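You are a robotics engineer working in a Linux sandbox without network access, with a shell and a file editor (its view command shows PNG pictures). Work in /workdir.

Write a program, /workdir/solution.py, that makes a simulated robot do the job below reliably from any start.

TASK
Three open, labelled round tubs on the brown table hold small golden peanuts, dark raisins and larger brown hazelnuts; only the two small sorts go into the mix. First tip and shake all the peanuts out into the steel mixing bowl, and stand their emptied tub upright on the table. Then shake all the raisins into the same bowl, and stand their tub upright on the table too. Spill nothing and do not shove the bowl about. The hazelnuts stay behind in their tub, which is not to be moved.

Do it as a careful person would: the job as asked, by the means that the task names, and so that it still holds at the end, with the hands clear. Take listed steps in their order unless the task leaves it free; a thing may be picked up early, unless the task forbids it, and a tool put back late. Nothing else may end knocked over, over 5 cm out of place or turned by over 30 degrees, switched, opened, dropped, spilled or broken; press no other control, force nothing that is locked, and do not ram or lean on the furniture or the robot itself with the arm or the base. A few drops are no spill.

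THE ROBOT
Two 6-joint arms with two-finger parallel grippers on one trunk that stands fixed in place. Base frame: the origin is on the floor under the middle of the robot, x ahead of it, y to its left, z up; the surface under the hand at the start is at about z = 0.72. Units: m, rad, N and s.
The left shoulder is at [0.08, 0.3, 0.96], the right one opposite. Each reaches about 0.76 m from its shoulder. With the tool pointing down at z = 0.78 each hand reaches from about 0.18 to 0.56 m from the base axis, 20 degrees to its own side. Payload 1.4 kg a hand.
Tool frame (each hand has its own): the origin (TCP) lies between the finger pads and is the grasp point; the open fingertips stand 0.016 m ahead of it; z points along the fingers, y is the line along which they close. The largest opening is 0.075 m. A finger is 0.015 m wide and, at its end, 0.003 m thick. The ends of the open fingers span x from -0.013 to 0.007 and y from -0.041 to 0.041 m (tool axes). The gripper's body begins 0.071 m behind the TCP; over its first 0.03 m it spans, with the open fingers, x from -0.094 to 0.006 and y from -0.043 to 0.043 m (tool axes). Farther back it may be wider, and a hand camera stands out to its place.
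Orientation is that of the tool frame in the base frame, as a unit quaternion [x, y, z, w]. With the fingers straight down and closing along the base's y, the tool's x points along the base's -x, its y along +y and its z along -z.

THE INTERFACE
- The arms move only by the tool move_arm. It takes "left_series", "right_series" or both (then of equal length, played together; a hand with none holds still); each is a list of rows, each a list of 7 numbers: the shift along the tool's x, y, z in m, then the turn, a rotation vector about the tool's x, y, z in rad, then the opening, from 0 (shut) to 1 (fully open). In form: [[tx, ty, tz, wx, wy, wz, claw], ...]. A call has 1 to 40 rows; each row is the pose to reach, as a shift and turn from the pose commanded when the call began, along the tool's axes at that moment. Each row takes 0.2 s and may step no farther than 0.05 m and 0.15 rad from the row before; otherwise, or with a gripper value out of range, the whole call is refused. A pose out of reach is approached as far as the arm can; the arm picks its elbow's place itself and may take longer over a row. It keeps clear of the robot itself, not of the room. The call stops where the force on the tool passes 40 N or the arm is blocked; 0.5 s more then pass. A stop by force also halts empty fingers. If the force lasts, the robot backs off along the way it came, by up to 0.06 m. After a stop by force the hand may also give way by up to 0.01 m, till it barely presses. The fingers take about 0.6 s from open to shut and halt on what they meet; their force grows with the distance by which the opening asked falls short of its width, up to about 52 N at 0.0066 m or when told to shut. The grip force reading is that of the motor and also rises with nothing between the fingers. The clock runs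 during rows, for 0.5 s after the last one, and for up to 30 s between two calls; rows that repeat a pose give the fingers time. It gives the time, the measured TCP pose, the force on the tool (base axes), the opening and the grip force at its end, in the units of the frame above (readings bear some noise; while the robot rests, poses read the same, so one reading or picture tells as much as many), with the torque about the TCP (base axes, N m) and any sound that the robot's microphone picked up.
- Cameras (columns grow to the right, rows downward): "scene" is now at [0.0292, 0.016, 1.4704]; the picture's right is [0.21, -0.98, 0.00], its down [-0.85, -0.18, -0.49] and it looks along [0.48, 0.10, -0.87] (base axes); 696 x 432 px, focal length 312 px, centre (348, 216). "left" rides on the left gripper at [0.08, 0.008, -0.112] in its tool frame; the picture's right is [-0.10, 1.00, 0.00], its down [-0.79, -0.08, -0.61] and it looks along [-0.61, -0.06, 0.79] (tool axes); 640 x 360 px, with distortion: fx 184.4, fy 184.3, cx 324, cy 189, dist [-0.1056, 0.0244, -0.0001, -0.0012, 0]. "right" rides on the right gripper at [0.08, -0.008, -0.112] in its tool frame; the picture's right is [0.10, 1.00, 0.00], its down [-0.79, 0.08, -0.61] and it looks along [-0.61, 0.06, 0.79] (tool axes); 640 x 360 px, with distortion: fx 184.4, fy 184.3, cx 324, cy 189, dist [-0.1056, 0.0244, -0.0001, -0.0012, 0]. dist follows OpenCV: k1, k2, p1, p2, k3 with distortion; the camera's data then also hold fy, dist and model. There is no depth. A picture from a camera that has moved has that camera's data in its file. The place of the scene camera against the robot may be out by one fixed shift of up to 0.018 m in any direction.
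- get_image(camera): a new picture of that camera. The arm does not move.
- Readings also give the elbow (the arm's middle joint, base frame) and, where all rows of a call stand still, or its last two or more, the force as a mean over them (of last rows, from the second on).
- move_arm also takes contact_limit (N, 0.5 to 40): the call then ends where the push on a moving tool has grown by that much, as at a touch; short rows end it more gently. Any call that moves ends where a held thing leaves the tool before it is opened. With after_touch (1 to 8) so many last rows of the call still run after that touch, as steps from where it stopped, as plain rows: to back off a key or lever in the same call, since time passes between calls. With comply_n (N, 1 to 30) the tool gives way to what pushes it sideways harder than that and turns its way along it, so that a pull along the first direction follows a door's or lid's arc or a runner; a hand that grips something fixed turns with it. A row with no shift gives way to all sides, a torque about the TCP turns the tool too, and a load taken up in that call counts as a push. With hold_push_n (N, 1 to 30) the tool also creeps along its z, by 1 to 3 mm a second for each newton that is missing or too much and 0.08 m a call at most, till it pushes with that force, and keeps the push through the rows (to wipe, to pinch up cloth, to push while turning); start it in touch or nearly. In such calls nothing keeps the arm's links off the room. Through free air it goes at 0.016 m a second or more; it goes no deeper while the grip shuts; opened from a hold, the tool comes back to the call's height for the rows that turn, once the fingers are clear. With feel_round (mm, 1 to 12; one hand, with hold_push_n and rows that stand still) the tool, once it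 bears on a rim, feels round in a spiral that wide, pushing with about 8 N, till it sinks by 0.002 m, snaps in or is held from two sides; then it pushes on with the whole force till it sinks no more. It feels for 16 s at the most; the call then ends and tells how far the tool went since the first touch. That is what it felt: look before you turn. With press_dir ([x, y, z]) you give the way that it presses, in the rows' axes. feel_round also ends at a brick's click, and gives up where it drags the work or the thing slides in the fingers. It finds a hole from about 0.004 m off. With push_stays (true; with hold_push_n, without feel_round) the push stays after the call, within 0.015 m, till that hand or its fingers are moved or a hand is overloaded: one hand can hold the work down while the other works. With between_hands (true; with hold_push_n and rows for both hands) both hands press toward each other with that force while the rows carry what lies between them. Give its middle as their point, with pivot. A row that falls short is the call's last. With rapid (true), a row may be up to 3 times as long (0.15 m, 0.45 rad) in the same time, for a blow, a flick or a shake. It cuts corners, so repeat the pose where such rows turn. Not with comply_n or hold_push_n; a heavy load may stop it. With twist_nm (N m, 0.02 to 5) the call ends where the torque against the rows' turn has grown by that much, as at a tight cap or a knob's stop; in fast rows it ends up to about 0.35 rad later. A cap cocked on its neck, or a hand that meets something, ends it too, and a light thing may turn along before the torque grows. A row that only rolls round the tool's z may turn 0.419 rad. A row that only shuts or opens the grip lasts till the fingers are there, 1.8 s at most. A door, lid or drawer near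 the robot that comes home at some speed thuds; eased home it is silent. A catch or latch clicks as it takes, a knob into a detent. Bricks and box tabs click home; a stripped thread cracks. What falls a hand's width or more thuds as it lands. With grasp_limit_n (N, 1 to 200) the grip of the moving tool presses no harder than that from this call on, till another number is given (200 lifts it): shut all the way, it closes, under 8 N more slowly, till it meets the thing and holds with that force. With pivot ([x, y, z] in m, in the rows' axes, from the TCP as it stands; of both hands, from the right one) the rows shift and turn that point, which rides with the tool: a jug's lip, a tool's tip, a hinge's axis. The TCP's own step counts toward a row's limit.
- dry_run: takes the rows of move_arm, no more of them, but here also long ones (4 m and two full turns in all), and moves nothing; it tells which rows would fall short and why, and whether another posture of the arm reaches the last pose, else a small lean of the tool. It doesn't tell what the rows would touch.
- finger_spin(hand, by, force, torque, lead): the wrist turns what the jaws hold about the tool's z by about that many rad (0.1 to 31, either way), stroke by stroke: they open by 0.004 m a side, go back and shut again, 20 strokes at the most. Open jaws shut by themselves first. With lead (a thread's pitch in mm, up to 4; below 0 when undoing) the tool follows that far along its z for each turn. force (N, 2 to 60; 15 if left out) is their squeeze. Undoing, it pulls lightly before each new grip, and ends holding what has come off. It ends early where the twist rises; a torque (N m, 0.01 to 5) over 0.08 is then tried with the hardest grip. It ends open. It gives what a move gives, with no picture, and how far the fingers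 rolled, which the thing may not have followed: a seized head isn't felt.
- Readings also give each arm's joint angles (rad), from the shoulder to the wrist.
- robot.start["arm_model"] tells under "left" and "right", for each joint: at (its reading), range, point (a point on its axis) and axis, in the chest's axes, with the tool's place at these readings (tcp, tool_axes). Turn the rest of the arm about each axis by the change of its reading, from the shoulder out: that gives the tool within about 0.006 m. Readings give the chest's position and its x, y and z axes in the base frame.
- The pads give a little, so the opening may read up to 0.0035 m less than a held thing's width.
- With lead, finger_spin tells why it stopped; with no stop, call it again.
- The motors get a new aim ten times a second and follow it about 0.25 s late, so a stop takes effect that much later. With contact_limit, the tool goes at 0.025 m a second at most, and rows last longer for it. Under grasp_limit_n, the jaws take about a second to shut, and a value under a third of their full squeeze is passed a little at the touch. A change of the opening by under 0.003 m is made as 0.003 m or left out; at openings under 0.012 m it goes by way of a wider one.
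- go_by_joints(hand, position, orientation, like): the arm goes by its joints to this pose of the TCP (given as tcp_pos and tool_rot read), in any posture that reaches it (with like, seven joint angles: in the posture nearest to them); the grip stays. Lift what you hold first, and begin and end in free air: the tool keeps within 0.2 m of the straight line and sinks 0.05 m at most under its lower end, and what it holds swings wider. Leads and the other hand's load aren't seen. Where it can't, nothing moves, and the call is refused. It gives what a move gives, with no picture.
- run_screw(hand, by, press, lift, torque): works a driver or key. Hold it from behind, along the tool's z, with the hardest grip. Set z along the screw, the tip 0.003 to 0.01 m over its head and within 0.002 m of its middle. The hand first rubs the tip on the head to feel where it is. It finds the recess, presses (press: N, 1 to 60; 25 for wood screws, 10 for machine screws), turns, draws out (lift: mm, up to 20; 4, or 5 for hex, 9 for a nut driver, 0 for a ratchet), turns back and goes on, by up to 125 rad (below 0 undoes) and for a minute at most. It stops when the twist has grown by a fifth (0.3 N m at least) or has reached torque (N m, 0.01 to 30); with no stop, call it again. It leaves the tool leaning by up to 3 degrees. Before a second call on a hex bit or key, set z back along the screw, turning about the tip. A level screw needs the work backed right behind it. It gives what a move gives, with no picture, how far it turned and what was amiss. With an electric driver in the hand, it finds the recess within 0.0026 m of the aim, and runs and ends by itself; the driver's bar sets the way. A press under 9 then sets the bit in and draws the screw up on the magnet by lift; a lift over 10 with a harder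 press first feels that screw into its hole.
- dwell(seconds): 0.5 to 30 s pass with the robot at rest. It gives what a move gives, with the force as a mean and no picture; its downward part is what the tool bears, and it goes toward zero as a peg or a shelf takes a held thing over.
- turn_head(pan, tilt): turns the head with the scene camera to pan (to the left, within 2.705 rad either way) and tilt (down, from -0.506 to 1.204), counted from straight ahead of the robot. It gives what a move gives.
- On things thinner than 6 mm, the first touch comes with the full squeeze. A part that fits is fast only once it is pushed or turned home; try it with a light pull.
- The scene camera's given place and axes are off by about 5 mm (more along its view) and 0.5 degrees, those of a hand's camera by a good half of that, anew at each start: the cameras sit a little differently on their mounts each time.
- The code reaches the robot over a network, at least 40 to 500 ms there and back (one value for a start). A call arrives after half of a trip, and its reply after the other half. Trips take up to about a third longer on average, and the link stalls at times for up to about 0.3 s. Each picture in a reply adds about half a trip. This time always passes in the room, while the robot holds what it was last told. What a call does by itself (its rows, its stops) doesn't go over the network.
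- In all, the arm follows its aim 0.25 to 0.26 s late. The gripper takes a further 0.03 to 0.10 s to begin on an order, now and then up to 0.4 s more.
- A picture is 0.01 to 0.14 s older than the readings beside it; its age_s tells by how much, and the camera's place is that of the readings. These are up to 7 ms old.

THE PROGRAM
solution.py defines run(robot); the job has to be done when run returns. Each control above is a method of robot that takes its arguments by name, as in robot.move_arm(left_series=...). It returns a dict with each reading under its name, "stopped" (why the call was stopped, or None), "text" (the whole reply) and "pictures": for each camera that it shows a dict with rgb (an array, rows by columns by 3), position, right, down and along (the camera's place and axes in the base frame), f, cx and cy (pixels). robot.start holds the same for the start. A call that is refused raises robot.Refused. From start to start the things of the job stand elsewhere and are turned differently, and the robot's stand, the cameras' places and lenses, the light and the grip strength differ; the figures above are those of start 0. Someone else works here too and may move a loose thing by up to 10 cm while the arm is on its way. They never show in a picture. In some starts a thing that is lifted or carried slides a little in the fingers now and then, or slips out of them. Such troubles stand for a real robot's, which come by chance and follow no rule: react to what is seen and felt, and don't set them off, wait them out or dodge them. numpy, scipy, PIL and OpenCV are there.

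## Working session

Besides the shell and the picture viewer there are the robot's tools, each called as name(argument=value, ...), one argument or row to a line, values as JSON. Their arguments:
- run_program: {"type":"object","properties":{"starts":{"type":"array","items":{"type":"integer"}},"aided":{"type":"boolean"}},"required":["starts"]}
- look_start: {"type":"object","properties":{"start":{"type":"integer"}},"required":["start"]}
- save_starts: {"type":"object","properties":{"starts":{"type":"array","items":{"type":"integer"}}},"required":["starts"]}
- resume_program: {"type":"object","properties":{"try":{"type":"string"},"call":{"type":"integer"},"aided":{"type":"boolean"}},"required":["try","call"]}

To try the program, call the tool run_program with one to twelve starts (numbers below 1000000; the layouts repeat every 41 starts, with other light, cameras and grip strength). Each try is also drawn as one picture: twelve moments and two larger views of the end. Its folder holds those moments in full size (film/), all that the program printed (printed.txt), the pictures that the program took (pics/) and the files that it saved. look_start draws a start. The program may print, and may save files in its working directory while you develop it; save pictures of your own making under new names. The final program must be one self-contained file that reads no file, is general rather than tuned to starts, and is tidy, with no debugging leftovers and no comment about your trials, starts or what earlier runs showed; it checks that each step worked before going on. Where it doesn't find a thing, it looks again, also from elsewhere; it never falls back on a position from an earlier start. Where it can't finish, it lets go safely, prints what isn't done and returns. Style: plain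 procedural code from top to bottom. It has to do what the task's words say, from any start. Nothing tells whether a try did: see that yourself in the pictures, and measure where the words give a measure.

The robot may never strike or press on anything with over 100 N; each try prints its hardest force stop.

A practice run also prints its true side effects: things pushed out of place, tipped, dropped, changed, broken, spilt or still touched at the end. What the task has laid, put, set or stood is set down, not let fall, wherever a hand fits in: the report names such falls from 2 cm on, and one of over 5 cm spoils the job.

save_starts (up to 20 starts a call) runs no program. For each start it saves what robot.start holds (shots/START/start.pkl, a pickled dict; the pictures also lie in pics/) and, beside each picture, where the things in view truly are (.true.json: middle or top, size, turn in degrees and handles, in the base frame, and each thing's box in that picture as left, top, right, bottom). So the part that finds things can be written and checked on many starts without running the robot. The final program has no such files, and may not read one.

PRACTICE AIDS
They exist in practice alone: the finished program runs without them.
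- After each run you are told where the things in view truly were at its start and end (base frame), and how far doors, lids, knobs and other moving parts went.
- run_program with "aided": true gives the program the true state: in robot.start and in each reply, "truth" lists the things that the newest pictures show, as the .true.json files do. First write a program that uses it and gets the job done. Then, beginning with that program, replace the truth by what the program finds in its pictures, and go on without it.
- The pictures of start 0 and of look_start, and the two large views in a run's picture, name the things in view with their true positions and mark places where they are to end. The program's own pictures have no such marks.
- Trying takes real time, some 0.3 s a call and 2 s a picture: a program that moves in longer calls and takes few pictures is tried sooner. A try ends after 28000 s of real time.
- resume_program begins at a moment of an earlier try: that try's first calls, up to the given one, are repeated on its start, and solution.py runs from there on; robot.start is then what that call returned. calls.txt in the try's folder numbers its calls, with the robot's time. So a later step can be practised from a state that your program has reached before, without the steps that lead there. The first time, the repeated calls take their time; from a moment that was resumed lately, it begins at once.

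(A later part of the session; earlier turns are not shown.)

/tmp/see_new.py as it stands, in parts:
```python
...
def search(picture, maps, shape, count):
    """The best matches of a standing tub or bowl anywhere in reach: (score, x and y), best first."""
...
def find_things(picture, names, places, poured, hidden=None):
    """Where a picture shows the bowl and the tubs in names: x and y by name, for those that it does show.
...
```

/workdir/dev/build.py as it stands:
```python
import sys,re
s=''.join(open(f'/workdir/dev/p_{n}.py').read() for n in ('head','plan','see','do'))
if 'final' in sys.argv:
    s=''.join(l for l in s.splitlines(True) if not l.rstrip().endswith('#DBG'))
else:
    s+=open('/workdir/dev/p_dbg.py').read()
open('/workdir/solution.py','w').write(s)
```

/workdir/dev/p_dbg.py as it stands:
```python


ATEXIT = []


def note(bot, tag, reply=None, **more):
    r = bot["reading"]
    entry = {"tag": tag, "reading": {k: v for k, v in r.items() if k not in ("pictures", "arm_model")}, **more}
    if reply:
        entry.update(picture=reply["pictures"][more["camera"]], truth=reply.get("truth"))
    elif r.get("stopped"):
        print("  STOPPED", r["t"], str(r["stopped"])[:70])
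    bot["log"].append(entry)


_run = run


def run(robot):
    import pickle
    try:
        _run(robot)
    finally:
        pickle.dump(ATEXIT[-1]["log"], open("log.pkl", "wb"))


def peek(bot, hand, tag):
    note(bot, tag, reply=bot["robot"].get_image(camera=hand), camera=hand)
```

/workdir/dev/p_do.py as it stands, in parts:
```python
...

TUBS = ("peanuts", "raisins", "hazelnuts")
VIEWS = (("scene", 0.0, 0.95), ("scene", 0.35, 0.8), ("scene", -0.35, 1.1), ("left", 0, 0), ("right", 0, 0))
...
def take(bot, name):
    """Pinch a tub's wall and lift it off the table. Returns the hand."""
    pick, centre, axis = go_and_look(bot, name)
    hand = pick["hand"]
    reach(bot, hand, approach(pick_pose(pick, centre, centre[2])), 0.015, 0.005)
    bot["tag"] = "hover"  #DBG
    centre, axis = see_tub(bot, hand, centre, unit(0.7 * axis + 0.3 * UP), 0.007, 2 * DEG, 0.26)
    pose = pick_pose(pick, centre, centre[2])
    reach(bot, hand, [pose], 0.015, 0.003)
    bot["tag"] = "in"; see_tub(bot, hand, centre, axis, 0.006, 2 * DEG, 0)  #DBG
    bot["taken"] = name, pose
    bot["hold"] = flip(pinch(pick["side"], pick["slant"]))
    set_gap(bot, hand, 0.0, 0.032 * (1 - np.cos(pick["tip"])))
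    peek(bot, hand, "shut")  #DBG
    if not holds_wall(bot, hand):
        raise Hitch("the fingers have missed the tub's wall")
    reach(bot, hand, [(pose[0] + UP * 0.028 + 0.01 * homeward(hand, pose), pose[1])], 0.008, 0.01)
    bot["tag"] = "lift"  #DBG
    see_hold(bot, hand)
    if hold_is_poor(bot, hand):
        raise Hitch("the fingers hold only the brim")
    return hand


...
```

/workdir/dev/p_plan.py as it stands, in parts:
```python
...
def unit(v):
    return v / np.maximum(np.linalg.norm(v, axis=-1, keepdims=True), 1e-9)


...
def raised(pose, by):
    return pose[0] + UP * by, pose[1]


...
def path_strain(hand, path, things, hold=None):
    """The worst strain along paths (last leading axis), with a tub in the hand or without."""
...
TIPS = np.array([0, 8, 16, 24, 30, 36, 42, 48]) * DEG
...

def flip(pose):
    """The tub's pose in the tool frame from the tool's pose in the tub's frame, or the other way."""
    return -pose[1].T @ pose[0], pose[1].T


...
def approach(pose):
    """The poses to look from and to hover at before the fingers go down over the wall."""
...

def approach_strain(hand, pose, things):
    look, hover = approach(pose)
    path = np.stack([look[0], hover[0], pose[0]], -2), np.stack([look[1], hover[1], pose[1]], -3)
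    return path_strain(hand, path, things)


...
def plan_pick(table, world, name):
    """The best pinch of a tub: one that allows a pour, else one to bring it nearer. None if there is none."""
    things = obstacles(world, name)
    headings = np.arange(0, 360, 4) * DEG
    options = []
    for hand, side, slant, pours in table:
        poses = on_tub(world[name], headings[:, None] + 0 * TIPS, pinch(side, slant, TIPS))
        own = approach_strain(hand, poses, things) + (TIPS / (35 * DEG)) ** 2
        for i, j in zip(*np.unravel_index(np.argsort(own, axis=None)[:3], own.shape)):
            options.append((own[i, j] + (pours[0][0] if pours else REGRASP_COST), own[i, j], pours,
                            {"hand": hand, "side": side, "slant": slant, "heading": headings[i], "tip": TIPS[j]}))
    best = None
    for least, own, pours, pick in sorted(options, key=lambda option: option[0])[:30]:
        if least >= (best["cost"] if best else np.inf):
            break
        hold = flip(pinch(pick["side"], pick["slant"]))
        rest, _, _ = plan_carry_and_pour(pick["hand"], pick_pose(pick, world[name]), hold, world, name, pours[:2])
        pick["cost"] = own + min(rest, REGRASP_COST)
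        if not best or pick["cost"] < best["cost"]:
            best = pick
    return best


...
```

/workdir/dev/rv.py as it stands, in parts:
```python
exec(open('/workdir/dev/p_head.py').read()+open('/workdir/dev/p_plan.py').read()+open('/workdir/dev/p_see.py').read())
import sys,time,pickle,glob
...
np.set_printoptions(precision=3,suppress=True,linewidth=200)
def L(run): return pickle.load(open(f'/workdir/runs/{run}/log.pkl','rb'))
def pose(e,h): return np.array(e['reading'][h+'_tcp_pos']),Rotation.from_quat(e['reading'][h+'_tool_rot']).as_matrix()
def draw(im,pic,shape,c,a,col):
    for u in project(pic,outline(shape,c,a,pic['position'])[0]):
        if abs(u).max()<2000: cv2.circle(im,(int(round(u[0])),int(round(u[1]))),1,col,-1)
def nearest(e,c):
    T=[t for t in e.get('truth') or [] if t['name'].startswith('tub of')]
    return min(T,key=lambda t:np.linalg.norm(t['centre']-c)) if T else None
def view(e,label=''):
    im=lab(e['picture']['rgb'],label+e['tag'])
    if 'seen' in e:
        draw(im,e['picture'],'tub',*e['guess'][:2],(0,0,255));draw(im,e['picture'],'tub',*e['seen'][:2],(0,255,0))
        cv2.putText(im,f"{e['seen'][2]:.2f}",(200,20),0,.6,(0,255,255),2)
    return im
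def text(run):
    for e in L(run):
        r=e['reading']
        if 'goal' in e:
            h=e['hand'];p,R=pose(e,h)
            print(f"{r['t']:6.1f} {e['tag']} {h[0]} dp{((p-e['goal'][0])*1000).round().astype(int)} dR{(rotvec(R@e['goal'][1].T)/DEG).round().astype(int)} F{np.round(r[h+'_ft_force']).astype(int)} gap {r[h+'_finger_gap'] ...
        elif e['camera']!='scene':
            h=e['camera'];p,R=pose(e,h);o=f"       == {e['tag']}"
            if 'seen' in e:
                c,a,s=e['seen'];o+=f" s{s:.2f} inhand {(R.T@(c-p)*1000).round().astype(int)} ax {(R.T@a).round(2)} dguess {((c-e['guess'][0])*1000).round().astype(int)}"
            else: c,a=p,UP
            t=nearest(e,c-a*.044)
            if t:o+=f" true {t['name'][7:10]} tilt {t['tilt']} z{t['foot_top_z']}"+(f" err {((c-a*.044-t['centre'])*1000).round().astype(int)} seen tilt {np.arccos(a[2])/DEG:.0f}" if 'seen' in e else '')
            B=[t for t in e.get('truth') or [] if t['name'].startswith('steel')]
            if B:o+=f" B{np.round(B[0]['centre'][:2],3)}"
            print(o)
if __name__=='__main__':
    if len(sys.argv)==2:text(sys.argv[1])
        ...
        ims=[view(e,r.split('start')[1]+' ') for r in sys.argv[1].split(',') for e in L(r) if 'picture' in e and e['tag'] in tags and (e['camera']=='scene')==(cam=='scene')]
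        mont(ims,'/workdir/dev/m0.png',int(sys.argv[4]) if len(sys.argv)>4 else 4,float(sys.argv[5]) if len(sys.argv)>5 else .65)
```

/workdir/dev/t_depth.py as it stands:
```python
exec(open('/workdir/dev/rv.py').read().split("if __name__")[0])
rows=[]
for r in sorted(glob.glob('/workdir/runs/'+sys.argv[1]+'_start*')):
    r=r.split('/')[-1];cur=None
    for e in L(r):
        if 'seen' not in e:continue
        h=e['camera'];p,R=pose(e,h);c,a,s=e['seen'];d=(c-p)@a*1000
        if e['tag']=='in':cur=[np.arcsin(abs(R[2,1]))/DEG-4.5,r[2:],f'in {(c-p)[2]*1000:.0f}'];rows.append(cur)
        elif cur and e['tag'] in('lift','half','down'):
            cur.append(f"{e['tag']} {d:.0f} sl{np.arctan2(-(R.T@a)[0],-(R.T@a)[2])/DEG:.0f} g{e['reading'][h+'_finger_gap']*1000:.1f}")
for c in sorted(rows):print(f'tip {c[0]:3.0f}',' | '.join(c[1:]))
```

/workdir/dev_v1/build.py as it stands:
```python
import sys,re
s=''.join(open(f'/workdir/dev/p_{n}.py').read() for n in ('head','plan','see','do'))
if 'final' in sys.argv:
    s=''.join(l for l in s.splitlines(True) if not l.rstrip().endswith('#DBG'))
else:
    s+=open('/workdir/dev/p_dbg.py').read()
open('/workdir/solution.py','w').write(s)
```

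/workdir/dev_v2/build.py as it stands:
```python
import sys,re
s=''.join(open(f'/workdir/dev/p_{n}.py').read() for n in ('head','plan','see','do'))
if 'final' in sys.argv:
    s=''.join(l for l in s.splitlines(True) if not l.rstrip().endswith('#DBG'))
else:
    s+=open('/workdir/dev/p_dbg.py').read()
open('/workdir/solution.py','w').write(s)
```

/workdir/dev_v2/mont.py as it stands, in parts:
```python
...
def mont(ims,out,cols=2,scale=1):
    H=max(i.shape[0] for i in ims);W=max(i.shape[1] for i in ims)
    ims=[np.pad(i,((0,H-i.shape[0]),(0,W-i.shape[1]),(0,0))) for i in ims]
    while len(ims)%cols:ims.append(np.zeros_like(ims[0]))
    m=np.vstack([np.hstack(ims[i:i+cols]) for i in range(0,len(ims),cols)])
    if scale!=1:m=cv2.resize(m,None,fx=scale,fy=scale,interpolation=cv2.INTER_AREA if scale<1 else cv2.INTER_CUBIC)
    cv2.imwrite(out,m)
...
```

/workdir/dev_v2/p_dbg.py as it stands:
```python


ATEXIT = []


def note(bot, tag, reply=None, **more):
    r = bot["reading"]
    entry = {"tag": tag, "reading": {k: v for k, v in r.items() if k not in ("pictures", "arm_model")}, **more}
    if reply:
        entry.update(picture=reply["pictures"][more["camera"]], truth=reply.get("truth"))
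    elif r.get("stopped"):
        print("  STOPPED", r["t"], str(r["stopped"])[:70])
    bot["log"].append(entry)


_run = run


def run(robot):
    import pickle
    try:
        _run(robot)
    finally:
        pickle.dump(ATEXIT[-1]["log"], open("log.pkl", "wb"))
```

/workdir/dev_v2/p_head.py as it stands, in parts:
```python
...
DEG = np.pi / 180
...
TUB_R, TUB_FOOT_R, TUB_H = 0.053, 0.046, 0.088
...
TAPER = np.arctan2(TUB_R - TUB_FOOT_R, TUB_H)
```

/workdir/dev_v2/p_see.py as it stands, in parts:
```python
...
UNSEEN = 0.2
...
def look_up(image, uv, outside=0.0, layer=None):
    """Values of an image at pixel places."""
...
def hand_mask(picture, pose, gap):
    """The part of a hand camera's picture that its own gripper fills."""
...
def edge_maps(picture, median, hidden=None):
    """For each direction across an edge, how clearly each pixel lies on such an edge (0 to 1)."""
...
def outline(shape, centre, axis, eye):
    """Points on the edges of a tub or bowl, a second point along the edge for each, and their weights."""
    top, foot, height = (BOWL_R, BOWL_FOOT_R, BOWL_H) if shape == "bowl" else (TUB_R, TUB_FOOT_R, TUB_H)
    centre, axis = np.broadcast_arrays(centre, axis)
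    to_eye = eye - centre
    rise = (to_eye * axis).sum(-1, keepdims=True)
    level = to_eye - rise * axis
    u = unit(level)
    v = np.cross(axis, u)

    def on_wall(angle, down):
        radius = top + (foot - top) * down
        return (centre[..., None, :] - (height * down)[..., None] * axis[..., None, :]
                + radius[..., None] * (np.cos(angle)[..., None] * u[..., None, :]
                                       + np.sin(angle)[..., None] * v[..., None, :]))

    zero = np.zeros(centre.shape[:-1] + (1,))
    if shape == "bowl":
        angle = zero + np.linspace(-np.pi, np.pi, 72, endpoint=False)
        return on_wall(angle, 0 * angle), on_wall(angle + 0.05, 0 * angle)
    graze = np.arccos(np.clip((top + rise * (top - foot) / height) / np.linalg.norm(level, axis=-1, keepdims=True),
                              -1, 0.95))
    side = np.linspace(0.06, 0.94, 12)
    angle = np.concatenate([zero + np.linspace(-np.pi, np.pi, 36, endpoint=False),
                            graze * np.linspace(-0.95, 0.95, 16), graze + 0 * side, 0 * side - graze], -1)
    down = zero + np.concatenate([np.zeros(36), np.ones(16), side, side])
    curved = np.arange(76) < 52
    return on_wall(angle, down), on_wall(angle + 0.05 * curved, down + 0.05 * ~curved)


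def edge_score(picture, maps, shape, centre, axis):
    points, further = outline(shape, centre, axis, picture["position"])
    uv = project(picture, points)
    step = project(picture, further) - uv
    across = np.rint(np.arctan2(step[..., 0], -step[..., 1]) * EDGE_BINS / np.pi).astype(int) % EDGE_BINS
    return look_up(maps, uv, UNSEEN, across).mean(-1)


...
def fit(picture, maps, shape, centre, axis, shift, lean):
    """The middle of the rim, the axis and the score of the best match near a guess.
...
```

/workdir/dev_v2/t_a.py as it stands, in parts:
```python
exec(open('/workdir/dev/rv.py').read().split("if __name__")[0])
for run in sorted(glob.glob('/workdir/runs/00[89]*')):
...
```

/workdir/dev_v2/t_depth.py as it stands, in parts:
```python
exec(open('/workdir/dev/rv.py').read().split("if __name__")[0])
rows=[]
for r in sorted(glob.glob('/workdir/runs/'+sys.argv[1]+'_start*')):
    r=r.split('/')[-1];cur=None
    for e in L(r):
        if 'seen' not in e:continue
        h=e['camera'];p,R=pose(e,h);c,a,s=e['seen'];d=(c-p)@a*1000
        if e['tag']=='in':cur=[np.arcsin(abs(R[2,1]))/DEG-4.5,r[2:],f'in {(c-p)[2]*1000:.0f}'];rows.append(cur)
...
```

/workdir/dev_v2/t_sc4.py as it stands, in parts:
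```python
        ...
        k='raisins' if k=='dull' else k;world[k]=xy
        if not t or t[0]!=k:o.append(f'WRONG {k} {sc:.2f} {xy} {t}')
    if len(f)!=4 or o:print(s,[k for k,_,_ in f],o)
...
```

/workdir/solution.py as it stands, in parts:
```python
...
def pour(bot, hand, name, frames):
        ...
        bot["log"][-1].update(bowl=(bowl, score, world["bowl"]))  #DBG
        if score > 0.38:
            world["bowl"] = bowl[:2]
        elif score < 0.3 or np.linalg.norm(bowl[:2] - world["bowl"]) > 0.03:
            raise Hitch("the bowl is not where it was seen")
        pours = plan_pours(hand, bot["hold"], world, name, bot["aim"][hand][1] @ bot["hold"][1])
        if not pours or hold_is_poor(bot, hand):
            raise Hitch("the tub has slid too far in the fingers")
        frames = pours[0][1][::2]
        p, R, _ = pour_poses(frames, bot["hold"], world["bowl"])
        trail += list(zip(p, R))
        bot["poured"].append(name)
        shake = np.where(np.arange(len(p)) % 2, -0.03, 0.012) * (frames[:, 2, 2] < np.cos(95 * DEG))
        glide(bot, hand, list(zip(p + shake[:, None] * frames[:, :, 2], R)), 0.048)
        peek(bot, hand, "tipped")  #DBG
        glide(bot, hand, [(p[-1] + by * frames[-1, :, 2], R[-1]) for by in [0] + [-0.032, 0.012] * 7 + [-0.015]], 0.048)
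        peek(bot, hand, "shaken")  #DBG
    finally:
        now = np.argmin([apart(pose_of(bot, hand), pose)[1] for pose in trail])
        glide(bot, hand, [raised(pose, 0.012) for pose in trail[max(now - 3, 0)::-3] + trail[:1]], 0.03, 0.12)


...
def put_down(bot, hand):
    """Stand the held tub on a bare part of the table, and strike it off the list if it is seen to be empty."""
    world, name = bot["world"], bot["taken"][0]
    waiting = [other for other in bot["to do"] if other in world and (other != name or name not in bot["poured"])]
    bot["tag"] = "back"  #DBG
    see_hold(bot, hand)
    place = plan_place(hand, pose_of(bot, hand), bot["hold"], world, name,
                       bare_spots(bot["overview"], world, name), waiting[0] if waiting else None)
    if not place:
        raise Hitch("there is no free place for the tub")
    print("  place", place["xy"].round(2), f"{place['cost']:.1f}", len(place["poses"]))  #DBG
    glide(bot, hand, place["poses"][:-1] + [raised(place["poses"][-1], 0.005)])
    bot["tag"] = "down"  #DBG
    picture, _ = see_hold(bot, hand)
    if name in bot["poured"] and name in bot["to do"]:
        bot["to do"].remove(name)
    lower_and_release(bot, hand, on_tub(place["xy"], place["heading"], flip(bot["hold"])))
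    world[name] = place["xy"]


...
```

```bash
cd /workdir && cp dev/p_see.py /tmp/see_old.py && python3 - <<'E'
s=open('dev/p_see.py').read()
s=s.replace('''    """Points on the edges of a tub or bowl, a second point along the edge for each, and their weights."""''','''    """Points in a row along the edges of a tub or bowl, and for each a second point that gives the edge's way."""''')
s=s.replace('''    return look_up(maps, uv, UNSEEN, across).mean(-1)
''','''    # Points that fall on one another in the picture tell no more than one.
    spacing = np.linalg.norm(uv - np.roll(uv, 1, -2), axis=-1) / picture["f"]
    weight = np.minimum(spacing * np.linalg.norm(centre - picture["position"], axis=-1, keepdims=True) / 0.003, 1)
    return UNSEEN + (weight * (look_up(maps, uv, UNSEEN, across) - UNSEEN)).mean(-1)
''')
open('dev/p_see.py','w').write(s)
E
cat > dev/t_hold.py <<'E'
exec(open('/workdir/dev/rv.py').read().split("if __name__")[0])
ims=[]
for run in sys.argv[1].split(','):
  hold=None
  for e in L(run):
    if 'seen' not in e or e['tag'] not in sys.argv[2].split(','):continue
    h=e['camera'];p,R=pose(e,h);pic=e['picture']
    maps=edge_maps(pic,5,hand_mask(pic,(p,R),e['reading'][h+'_finger_gap']))
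    if e['tag'] in('lift','half','back','down'):
        it={**pic,"position":R.T@(pic["position"]-p),**{w:R.T@pic[w] for w in("right","down","along")}}
        g=R.T@(e['guess'][0]-p),R.T@e['guess'][1]
        if e['tag']!='lift' and hold is not None:
            side=np.sign(hold[0][1]);g=np.array([hold[0][0],side*(TUB_R-.004),hold[0][2]]),unit(hold[1]*[1,0,1]+[0,side*TAPER,0])
        c,a,s=fit(it,maps,'tub',*g,[.008,.003,.008],[2*DEG,7*DEG]);hold=c,a;c,a=p+R@c,R@a
    else: c,a,s=fit(pic,maps,'tub',*e['guess'],*{'look':(.018,3*DEG),'hover':(.007,2*DEG),'in':(.006,2*DEG)}[e['tag']])
    t=nearest(e,c-a*.044);c0,a0,s0=e['seen']
    if t:print(run,e['tag'].ljust(5),f"true tilt {t['tilt']:3} | old s{s0:.2f} tilt {np.arccos(a0[2])/DEG:3.0f} err",((c0-a0*.044-t['centre'])*1000).round().astype(int),f"| new s{s:.2f} tilt {np.arccos(a[2])/DEG:3.0f} err",((c-a*.044-t['centre'])*1000).round().astype(int),(R.T@(c-p)*1000).round().astype(int),(R.T@a).round(2))
    e['seen']=c,a,s;ims.append(view(e,run[9:]+' '))
mont(ims[:16],'/workdir/dev/m0.png',4,.6)
E
python3 dev/t_hold.py 016_start26 hover,lift,back,down
```

```text
016_start26 hover true tilt   0 | old s0.61 tilt   3 err [ -3 -10  -7] | new s0.61 tilt   3 err [ -3 -10  -7] [ -3 -28  70] [-0.01 -0.66 -0.75]
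016_start26 lift  true tilt  39 | old s0.41 tilt  48 err [-18   0  17] | new s0.34 tilt  38 err [  0  -4 -11] [ -5 -47   5] [-0.01 -0.09 -1.  ]
016_start26 back  true tilt  39 | old s0.43 tilt  45 err [-18   3  14] | new s0.38 tilt  38 err [  0  -4 -11] [ -5 -48   6] [-0.01 -0.09 -1.  ]
016_start26 down  true tilt  18 | old s0.51 tilt   4 err [-7 -3 21] | new s0.59 tilt  14 err [  5 -17   4] [  0 -47   5] [ 0.05 -0.07 -1.  ]
016_start26 hover true tilt   0 | old s0.47 tilt   3 err [-3 -9 -4] | new s0.47 tilt   3 err [-3 -9 -4] [39 44 28] [-0.74  0.07 -0.67]
016_start26 lift  true tilt   5 | old s0.40 tilt   5 err [ 1 -3 -5] | new s0.41 tilt   5 err [ 1 -3 -5] [ -8  49 -25] [-0.82  0.08 -0.57]
016_start26 back  true tilt   5 | old s0.34 tilt   2 err [-1  1 -3] | new s0.34 tilt   2 err [-1  1 -3] [ -8  50 -23] [-0.79  0.07 -0.61]
016_start26 down  true tilt   2 | old s0.32 tilt   1 err [ 3 -6 -5] | new s0.32 tilt   2 err [ 3 -6 -5] [ -8  51 -21] [-0.8   0.09 -0.59]
016_start26 hover true tilt   0 | old s0.64 tilt   1 err [-1 -3  7] | new s0.64 tilt   1 err [-1 -3  7] [-2 31 70] [-0.02  0.6  -0.8 ]
016_start26 lift  true tilt  39 | old s0.49 tilt  45 err [-5  1  5] | new s0.42 tilt  38 err [-2 -7  5] [-14  50 -13] [-0.04  0.09 -0.99]
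016_start26 back  true tilt  39 | old s0.47 tilt  42 err [-3  1  5] | new s0.44 tilt  38 err [-2 -8  6] [-15  49 -14] [-0.06  0.09 -0.99]
016_start26 down  true tilt  16 | old s0.57 tilt   2 err [3 5 5] | new s0.53 tilt  16 err [-1 -4  4] [-15  50 -15] [-0.05  0.08 -1.  ]
016_start26 hover true tilt   0 | old s0.47 tilt   3 err [-3 -7 -5] | new s0.47 tilt   2 err [-3 -7 -5] [38 44 31] [-0.73  0.08 -0.68]
016_start26 lift  true tilt   4 | old s0.34 tilt   4 err [-1  0 -5] | new s0.34 tilt   4 err [ 0  0 -5] [ -7  50 -27] [-0.81  0.1  -0.58]
016_start26 back  true tilt   3 | old s0.30 tilt   1 err [-2  1 -2] | new s0.32 tilt   1 err [-2  1 -3] [ -8  50 -24] [-0.82  0.1  -0.57]
016_start26 down  true tilt   1 | old s0.36 tilt   0 err [-1 -2 -6] | new s0.36 tilt   1 err [-1 -2 -6] [ -8  51 -24] [-0.81  0.1  -0.57]
```

View /workdir/dev/m0.png

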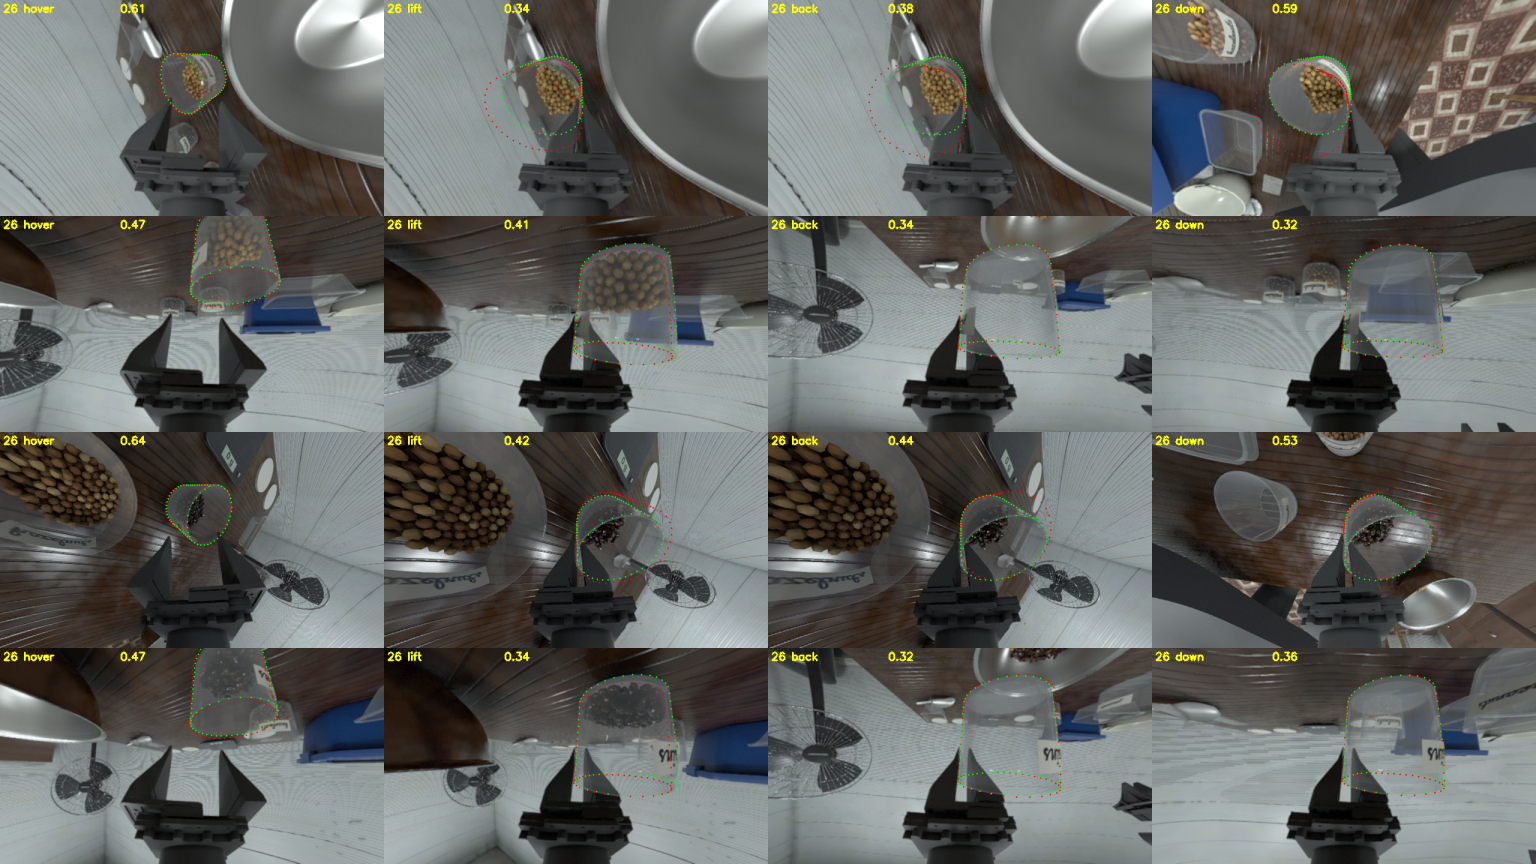

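```bash
cd /workdir && cat > dev/t_survey.py <<'E'
exec(open('/workdir/dev/rv.py').read().split("if __name__")[0])
for r in sorted(glob.glob('/workdir/runs/'+sys.argv[1]+'_start*')):
    r=r.split('/')[-1]
    try: es=[e for e in L(r) if e['tag']=='survey' and e['camera']=='scene']
    except Exception: continue
    if not es: continue
    e=es[0];pic=e['picture'];f=find_things(pic,("peanuts","raisins","hazelnuts"),{},[])
    maps=edge_maps(pic,3);ms=search(pic,maps,'tub',20)
    o=r
    for t in e['truth'] or []:
        n='bowl' if t['name'].startswith('steel') else t['name'][7:] if t['name'].startswith('tub of') else None
        if n:
            sc=max([s for s,xy in ms if np.linalg.norm(xy-t['centre'][:2])<.05] or [0]) if n!='bowl' else search(pic,maps,'bowl',5)[0][0]
            o+=f" {n[:3]} "+(str(((f[n]-t['centre'][:2])*1000).round().astype(int)) if n in f else 'MISSING')+f" {sc:.2f}"
    print(o,flush=True)
E
python3 dev/t_survey.py '0[01][69]' 
python3 - <<'E'
s=open('/workdir/dev/p_plan.py').read()
s=s.replace('''def flip(pose):''','''def sinking(tip):
    """How far the hand follows the rim down while the tub tilts between the closing fingers."""
    return 0.032 * (1 - np.cos(tip))


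def flip(pose):''')
s=s.replace('''def approach_strain(hand, pose, things):
    look, hover = approach(pose)
    path = np.stack([look[0], hover[0], pose[0]], -2), np.stack([look[1], hover[1], pose[1]], -3)
    return path_strain(hand, path, things)
''','''def approach_strain(hand, pose, things, sink=0.0):
    poses = *approach(pose), raised(pose, -sink)
    return path_strain(hand, (np.stack([p for p, _ in poses], -2), np.stack([R for _, R in poses], -3)), things)
''')
s=s.replace("approach_strain(hand, poses, things) + (TIPS","approach_strain(hand, poses, things, sinking(TIPS)[:, None]) + (TIPS")
open('/workdir/dev/p_plan.py','w').write(s)
s=open('/workdir/dev/p_do.py').read()
s=s.replace('''0.032 * (1 - np.cos(pick["tip"])))''','''sinking(pick["tip"]))''')
open('/workdir/dev/p_do.py','w').write(s)
E
python3 dev/t_plan.py 0 24,26,12,8,14,5
```

```text
009_start0 pea [  6 -10] 0.73 bow [ 1 -2] 0.74 rai [16 -4] 0.70
009_start1 pea [16 -3] 0.74 bow [13  4] 0.79 rai [22  6] 0.73
009_start12 pea [5 2] 0.70 bow [6 8] 0.78 rai [10  6] 0.72
009_start16 pea [  7 -13] 0.58 bow [-3 -8] 0.79 rai [  4 -13] 0.70
009_start19 pea [19  6] 0.71 bow [16 17] 0.77 rai [27 13] 0.73
009_start22 pea [19 -8] 0.72 bow [16 -6] 0.80 rai [23 -5] 0.70
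009_start24 pea [17  1] 0.71 bow [9 0] 0.78 rai [14  5] 0.69
009_start26 pea [21 -8] 0.68 bow [ 11 -13] 0.77 rai [18 -5] 0.65
009_start4 pea [ 27 -17] 0.71 bow [18 -8] 0.78 rai [ 33 -12] 0.70
009_start5 pea [16  1] 0.72 bow [11  5] 0.80 rai [12  1] 0.70
016_start12 pea [9 2] 0.70 bow [6 8] 0.78 rai [12  6] 0.71
016_start14 pea [5 2] 0.74 bow [1 5] 0.81 rai [8 2] 0.74
016_start19 pea [19  6] 0.72 bow [16 17] 0.78 rai [27 13] 0.73
016_start24 pea [15  1] 0.71 bow [9 2] 0.78 rai [16  5] 0.69
016_start26 pea [ 19 -10] 0.68 bow [ 13 -13] 0.77 rai [14 -5] 0.65
016_start3 pea [30 -8] 0.72 bow [21 -4] 0.79 rai [35 -5] 0.75
016_start5 pea [12  1] 0.72 bow [11  5] 0.80 rai [16  3] 0.70
016_start8 pea [ 3 13] 0.69 bow [ 1 11] 0.78 rai [ 7 13] 0.70
24 | pea 15.3 l+1 sl32 tip48 cl14 rm0.13 RELOC pl2.2 [-0.18  0.26] | pea 1.5 l+1 sl54 tip0 cl58 rm1.10 tilt126 pl3.8 [-0.1   0.04] | rai 3.4 l-1 sl54 tip30 cl38 rm0.24 tilt126 pl0.8 [-0.15  0.33] 14s
26 | pea 9.5 l+1 sl54 tip42 cl16 rm0.13 RELOC pl2.1 [-0.17  0.11] | pea 1.5 r-1 sl54 tip0 cl38 rm0.57 tilt126 pl9.0 [-0.02  0.02] | rai 8.6 l-1 sl0 tip42 cl13 rm0.34 RELOC pl2.2 [-0.34  0.04] | rai 1.4 r-1 sl54 tip0 cl45 rm0.58 tilt126 pl0.3 [-0.02  0.  ] 19s
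12 | pea 5.9 r+1 sl54 tip16 cl105 rm0.31 RELOC pl1.9 [-0.17  0.05] | pea 1.4 l+1 sl54 tip0 cl43 rm0.60 tilt126 pl9.0 [0. 0.] | rai 8.7 l-1 sl54 tip30 cl8 rm0.15 tilt126 pl0.9 [-0.19  0.37] 12s
 8 | pea 7.9 r+1 sl54 tip48 cl42 rm0.12 tilt126 pl2.4 [-0.13 -0.1 ] | rai 1.9 l-1 sl54 tip8 cl32 rm0.35 tilt126 pl0.6 [-0.01  0.06] 6s
14 | pea 1.8 l+1 sl54 tip16 cl86 rm0.39 tilt126 pl8.7 [-0.11 -0.02] | rai 8.3 l+1 sl54 tip48 cl29 rm0.10 tilt126 pl0.7 [-0.13  0.03] 6s
 5 | pea 4.6 l+1 sl54 tip42 cl36 rm0.23 tilt126 pl3.8 [-0.15 -0.03] | rai 3.2 l-1 sl54 tip30 cl38 rm0.26 tilt126 pl0.8 [-0.2  0.3] 6s
```

```bash
cd /workdir && python3 dev/t_depth.py '016'
```

```text
tip  -0 6_start24 | in 25 | lift 21 sl60 g12.2
tip   0 6_start24 | in 22 | lift 10 sl58 g7.0 | half 8 sl50 g5.4 | down 6 sl42 g4.2
tip   0 6_start3 | in 29 | lift 30 sl52 g11.8 | half 31 sl47 g9.6 | down 30 sl42 g6.3
tip   1 6_start26 | in 26 | lift 25 sl55 g11.5 | half 24 sl53 g9.4 | down 24 sl53 g8.6
tip   1 6_start26 | in 25 | lift 26 sl55 g11.0 | half 26 sl56 g10.8 | down 25 sl55 g10.1
tip   8 6_start12 | in 32 | lift 29 sl47 g8.4 | half 31 sl45 g8.4 | down 28 sl36 g4.8
tip   9 6_start8 | in 30 | lift 34 sl41 g9.7 | half 33 sl44 g9.4 | down 31 sl41 g8.5
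tip  17 6_start14 | in 36 | lift 25 sl54 g10.6 | half 28 sl42 g7.6 | down 27 sl43 g6.6
tip  25 6_start12 | in 32 | lift 23 sl51 g8.1 | down 26 sl43 g8.1
tip  30 6_start5 | in 34 | lift 25 sl44 g7.8 | half 25 sl44 g7.7 | down 25 sl44 g7.1
tip  31 6_start19 | in 30 | lift 27 sl46 g8.6 | half 27 sl43 g7.6 | down 26 sl30 g3.6
tip  34 6_start24 | in 29 | lift 26 sl43 g6.7 | half 25 sl44 g6.7 | down 22 sl45 g5.4
tip  36 6_start19 | in 35 | lift 30 sl49 g10.4 | half 31 sl48 g10.4 | down 25 sl44 g5.2
tip  37 6_start12 | in 37 | lift 28 sl48 g8.7 | half 27 sl42 g7.2 | down 26 sl37 g5.1
tip  43 6_start26 | in 24 | lift 22 sl-15 g3.8 | down 15 sl-19 g3.6
tip  43 6_start5 | in 34 | lift 16 sl47 g6.4 | half 16 sl48 g5.7 | down 15 sl47 g5.3
tip  43 6_start3 | in 27 | lift 19 sl46 g5.6 | half 18 sl47 g5.6 | down 8 sl51 g3.7
tip  43 6_start26 | in 32 | lift 14 sl-11 g5.5 | down 17 sl-14 g5.5
tip  49 6_start14 | in 39 | lift 19 sl46 g5.9 | half 13 sl48 g5.3 | down 9 sl52 g5.0
tip  49 6_start24 | in 24 | lift 4 sl50 g5.4 | down 5 sl52 g5.4
tip  51 6_start8 | in 31 | lift 9 sl50 g9.9 | half 13 sl48 g9.7 | down 9 sl51 g9.2
```

```bash
cd /workdir && python3 dev/rv.py 016_start3,016_start19,016_start8 shaken,back,down,left hand 4 .6
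```

```text
(no output)
```

View /workdir/dev/m0.png

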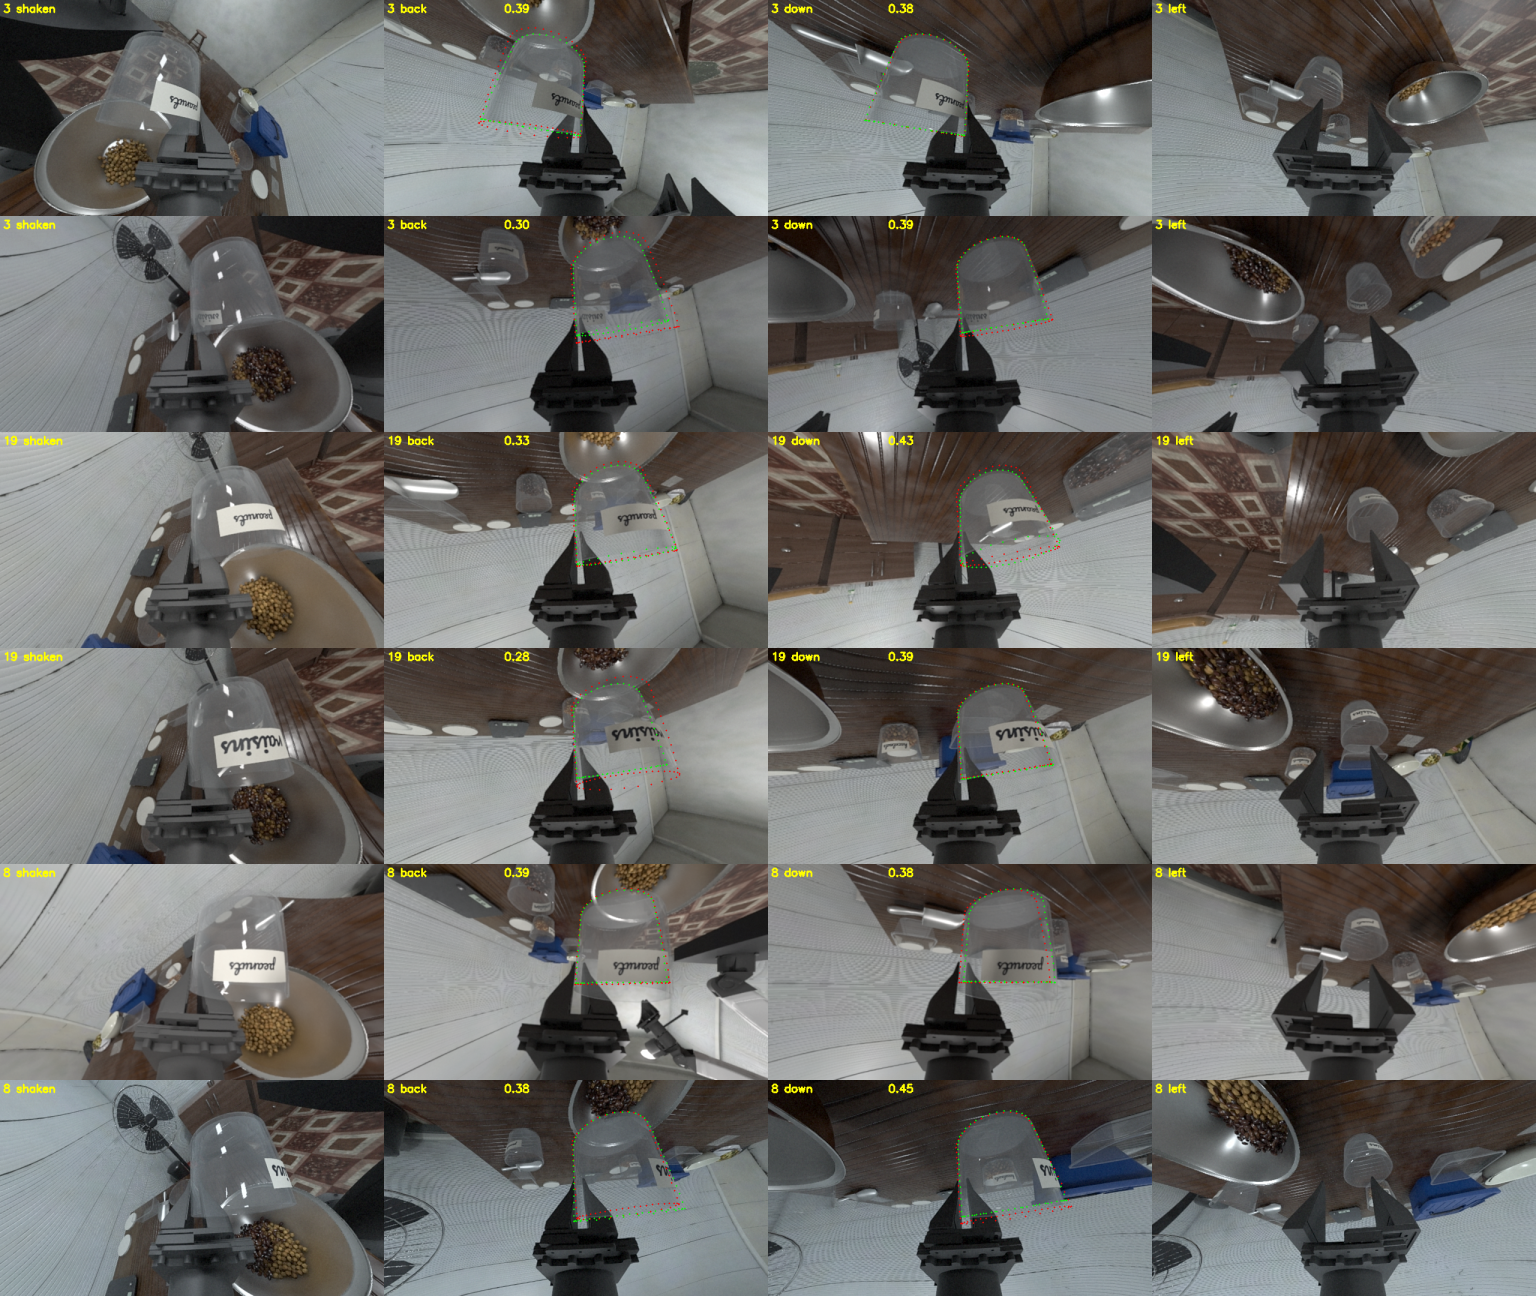

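```bash
cd /workdir && python3 dev/build.py && python3 - <<'E'
s=open('solution.py').read()
s=s.replace('''        frames = pours[0][1][::2]
''','''        frames = pours[0][1][::2]
        stage = bot["poured"].count(name)
        limit = [100, 106, 111, 140][stage]
        frames = pours[0][1][pours[0][1][:, 2, 2] > np.cos(limit * DEG)][::-2][::-1]
''')
s=s.replace("* (frames[:, 2, 2] < np.cos(95 * DEG))","* (frames[:, 2, 2] < np.cos(95 * DEG)) * (stage == 3)")
s=s.replace("[-0.032, 0.012] * 7 + [-0.015]","[-0.032, 0.012] * 7 * (stage == 3) + [-0.001]")
s=s.replace('if name in bot["poured"] and name in bot["to do"]:','if bot["poured"].count(name) > 2 and name in bot["to do"]:')
open('solution.py','w').write(s)
E
```

```text
(no output)
```

run_program(
  starts=[2,6,17,29],
  aided=true,
)

```text
start 2: the program ran to its end; ended at 771 s after 392 calls; force stops 0; side effects: none; picture: runs/017_start2/film.png
truly, at the start (base frame, m): tub of peanuts middle [0.528, -0.075, 0.764], turned -15.0 degrees; steel mixing bowl middle [0.365, 0.217, 0.77], turned -37.0 degrees; brown table top [0.678, 0.33, 0.72], turned -90.0 degrees; tub of raisins middle [0.684, 0.132, 0.764], turned 147.0 degrees; tub of hazelnuts middle [0.68, 0.318, 0.764], turned -90.0 degrees; flour scoop middle [0.67, -0.202, 0.736], turned -90.0 degrees; clear tub middle [0.651, 0.539, 0.747], turned -90.0 degrees; right box latch middle [0.801, 0.414, 0.835], turned to 0.0 degrees (shut 0.0, open 80.0); clear tub middle [0.8, -0.232, 0.747], turned 0.0 degrees
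truly, at the end (base frame, m): tub of peanuts middle [0.526, -0.066, 0.764], turned -55.0 degrees; steel mixing bowl middle [0.365, 0.217, 0.77], turned -37.0 degrees; tub of raisins middle [0.597, 0.098, 0.764], turned 104.0 degrees
truly, parts that move: right box latch turns from 0 (shut) to 80 (open) degrees: 0 at the start, 0 to 0 on the way, 0 at the end; kitchen scale tare button slides from 0 (shut) to 2 (open) mm: -0 at the start, -0 to -0 on the way, -0 at the end
peanuts left -1 slant 54 tip 0 heading 292 1.4
  place [ 0.51 -0.07] 2.0 3
peanuts left 1 slant 54 tip 0 heading 348 1.4
  place [ 0.51 -0.07] 1.9 3
peanuts left 1 slant 54 tip 0 heading 348 1.4
  place [ 0.51 -0.07] 2.0 3
raisins left -1 slant 54 tip 8 heading 312 1.6
  place [0.59 0.14] 0.7 3
raisins left -1 slant 54 tip 0 heading 12 1.5
  place [0.59 0.13] 0.3 3
raisins left 1 slant 54 tip 0 heading 40 1.4
  place [0.59 0.1 ] 0.5 3

start 6: the program ran to its end; ended at 529 s after 359 calls; force stops 0; side effects: peanut tub tipped; peanut tub was dropped, not set down; picture: runs/017_start6/film.png
truly, at the start (base frame, m): tub of peanuts middle [0.59, 0.011, 0.764], turned 109.0 degrees; steel mixing bowl middle [0.349, 0.203, 0.77], turned 170.0 degrees; brown table top [0.678, 0.33, 0.72], turned -90.0 degrees; tub of raisins middle [0.674, 0.205, 0.764], turned 85.0 degrees; tub of hazelnuts middle [0.68, 0.34, 0.764], turned -90.0 degrees; flour scoop middle [0.67, -0.18, 0.736], turned -90.0 degrees; clear tub middle [0.651, 0.539, 0.747], turned -90.0 degrees; right box latch middle [0.801, 0.414, 0.835], turned to 0.0 degrees (shut 0.0, open 80.0); clear tub middle [0.8, -0.21, 0.747], turned 0.0 degrees
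truly, at the end (base frame, m): tub of peanuts middle [0.37, 0.217, 0.799], turned 87.0 degrees; steel mixing bowl middle [0.349, 0.203, 0.77], turned 170.0 degrees; brown table top [0.678, 0.33, 0.72], turned -90.0 degrees; tub of raisins middle [0.674, 0.205, 0.764], turned 85.0 degrees
truly, parts that move: right box latch turns from 0 (shut) to 80 (open) degrees: 0 at the start, 0 to 0 on the way, 0 at the end; kitchen scale tare button slides from 0 (shut) to 2 (open) mm: -0 at the start, -0 to -0 on the way, -0 at the end
peanuts left -1 slant 54 tip 0 heading 308 1.4
Starting over: the fingers hold only the brim
  place [ 0.53 -0.08] 0.7 1
peanuts left 1 slant 54 tip 0 heading 348 1.4
  place [ 0.51 -0.05] 1.9 3
peanuts left 1 slant 54 tip 0 heading 352 1.4
  place [ 0.51 -0.05] 1.7 3
peanuts left 1 slant 54 tip 0 heading 352 1.4
  STOPPED 325.2 stopped in row 10 (left hand): the held thing left the tool; the comma
Starting over: the tub is not in the fingers
  survey right 0 {'bow': [0.35, 0.21], 'rai': [0.68, 0.21], 'haz': [0.68, 0.35]}
Starting over: not found: peanuts
  survey right 0 {'bow': [0.35, 0.21], 'rai': [0.68, 0.21], 'haz': [0.68, 0.35]}
Starting over: not found: peanuts
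  survey right 0 {'bow': [0.35, 0.21], 'rai': [0.68, 0.22], 'haz': [0.68, 0.35]}
Starting over: not found: peanuts
  survey right 0 {'bow': [0.35, 0.21], 'rai': [0.68, 0.22], 'haz': [0.68, 0.35]}
Starting over: not found: peanuts
  survey right 0 {'bow': [0.35, 0.21], 'haz': [0.68, 0.35], 'rai': [0.68, 0.22]}
Starting over: not found: peanuts
  survey right 0 {'bow': [0.35, 0.21], 'rai': [0.68, 0.22], 'haz': [0.68, 0.35]}
Starting over: not found: peanuts
  survey right 0 {'bow': [0.35, 0.21], 'rai': [0.68, 0.22], 'haz': [0.69, 0.35]}
Starting over: not found: peanuts
  survey right 0 {'bow': [0.35, 0.21], 'rai': [0.68, 0.22], 'haz': [0.68, 0.35]}
Starting over: not found: peanuts
Not done: emptying the tub of peanuts, emptying the tub of raisins

start 17: the program ran to its end; ended at 702 s after 438 calls; force stops 0; side effects: none; picture: runs/017_start17/film.png
truly, at the start (base frame, m): tub of peanuts middle [0.511, -0.098, 0.764], turned 170.0 degrees; steel mixing bowl middle [0.383, 0.196, 0.77], turned 77.0 degrees; brown table top [0.678, 0.38, 0.72], turned -90.0 degrees; tub of raisins middle [0.646, 0.063, 0.764], turned 44.0 degrees; tub of hazelnuts middle [0.643, 0.32, 0.764], turned -90.0 degrees; flour scoop middle [0.633, -0.2, 0.736], turned -90.0 degrees; clear tub middle [0.763, -0.23, 0.747], turned 0.0 degrees; clear tub middle [0.651, 0.589, 0.747], turned -90.0 degrees; right box latch middle [0.801, 0.464, 0.835], turned to 0.0 degrees (shut 0.0, open 80.0)
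truly, at the end (base frame, m): tub of peanuts middle [0.485, -0.047, 0.764], turned -111.0 degrees; steel mixing bowl middle [0.383, 0.196, 0.77], turned 77.0 degrees; brown table top [0.678, 0.38, 0.72], turned -90.0 degrees; tub of raisins middle [0.479, 0.633, 0.764], turned -172.0 degrees
truly, parts that move: right box latch turns from 0 (shut) to 80 (open) degrees: 0 at the start, 0 to 0 on the way, 0 at the end; kitchen scale tare button slides from 0 (shut) to 2 (open) mm: -0 at the start, -0 to -0 on the way, -0 at the end; storage box handle turns from 0 (shut) to 180 (open) degrees: -0 at the start, -0 to -0 on the way, -0 at the end; left box latch turns from 0 (shut) to 80 (open) degrees: 0 at the start, 0 to 0 on the way, 0 at the end
peanuts left -1 slant 54 tip 0 heading 292 1.4
  place [ 0.5  -0.02] 2.4 3
peanuts left -1 slant 54 tip 0 heading 324 1.4
  place [ 0.48 -0.04] 2.0 3
peanuts left -1 slant 54 tip 0 heading 316 1.4
  place [ 0.48 -0.05] 2.1 3
raisins left -1 slant 54 tip 8 heading 292 1.5
Starting over: the tub has slid too far in the fingers
  place [0.5  0.46] 2.5 3
raisins left -1 slant 54 tip 0 heading 20 1.4
  place [0.47 0.64] 0.5 3
raisins left -1 slant 54 tip 0 heading 12 1.4
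  place [0.47 0.64] 0.2 3
raisins left -1 slant 54 tip 0 heading 12 1.4
  place [0.47 0.64] 0.2 3

start 29: the program ran to its end; ended at 952 s after 518 calls; force stops 0; side effects: none; picture: runs/017_start29/film.png
truly, at the start (base frame, m): tub of peanuts middle [0.499, -0.092, 0.764], turned 46.0 degrees; steel mixing bowl middle [0.396, 0.237, 0.77], turned 170.0 degrees; brown table top [0.678, 0.33, 0.72], turned -90.0 degrees; tub of raisins middle [0.655, 0.183, 0.764], turned -46.0 degrees; tub of hazelnuts middle [0.68, 0.326, 0.764], turned -90.0 degrees; flour scoop middle [0.67, -0.194, 0.736], turned -90.0 degrees; clear tub middle [0.651, 0.539, 0.747], turned -90.0 degrees; right box latch middle [0.801, 0.414, 0.835], turned to 0.0 degrees (shut 0.0, open 80.0); clear tub middle [0.8, -0.224, 0.747], turned 0.0 degrees
truly, at the end (base frame, m): tub of peanuts middle [0.504, -0.077, 0.764], turned 10.0 degrees; steel mixing bowl middle [0.396, 0.237, 0.77], turned 170.0 degrees; brown table top [0.678, 0.33, 0.72], turned -90.0 degrees; tub of raisins middle [0.505, 0.523, 0.764], turned 160.0 degrees
truly, parts that move: right box latch turns from 0 (shut) to 80 (open) degrees: 0 at the start, 0 to 0 on the way, 0 at the end; kitchen scale tare button slides from 0 (shut) to 2 (open) mm: -0 at the start, -0 to -0 on the way, -0 at the end; storage box handle turns from 0 (shut) to 180 (open) degrees: -0 at the start, -0 to -0 on the way, -0 at the end; left box latch turns from 0 (shut) to 80 (open) degrees: 0 at the start, 0 to 0 on the way, 0 at the end
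peanuts left 1 slant 54 tip 0 heading 344 1.5
  place [ 0.48 -0.1 ] 0.6 1
peanuts left 1 slant 54 tip 0 heading 344 1.4
  STOPPED 136.8 stopped in row 8 (left hand): the held thing left the tool; the comman
Starting over: the tub is not in the fingers
peanuts left 1 slant 54 tip 0 heading 348 1.4
  place [ 0.5  -0.07] 1.9 3
peanuts left 1 slant 54 tip 0 heading 348 1.4
  place [ 0.48 -0.07] 2.0 3
peanuts left 1 slant 54 tip 0 heading 344 1.4
  place [ 0.48 -0.07] 1.9 3
raisins left 1 slant 54 tip 8 heading 48 1.6
Starting over: the bowl is not where it was seen
  place [0.48 0.53] 2.3 3
raisins left 1 slant 54 tip 0 heading 16 1.4
  place [0.42 0.59] 0.7 3
raisins left 1 slant 54 tip 0 heading 36 1.4
  place [0.51 0.52] 0.6 3
raisins left 1 slant 54 tip 0 heading 28 1.4
  place [0.48 0.53] 0.4 3
```

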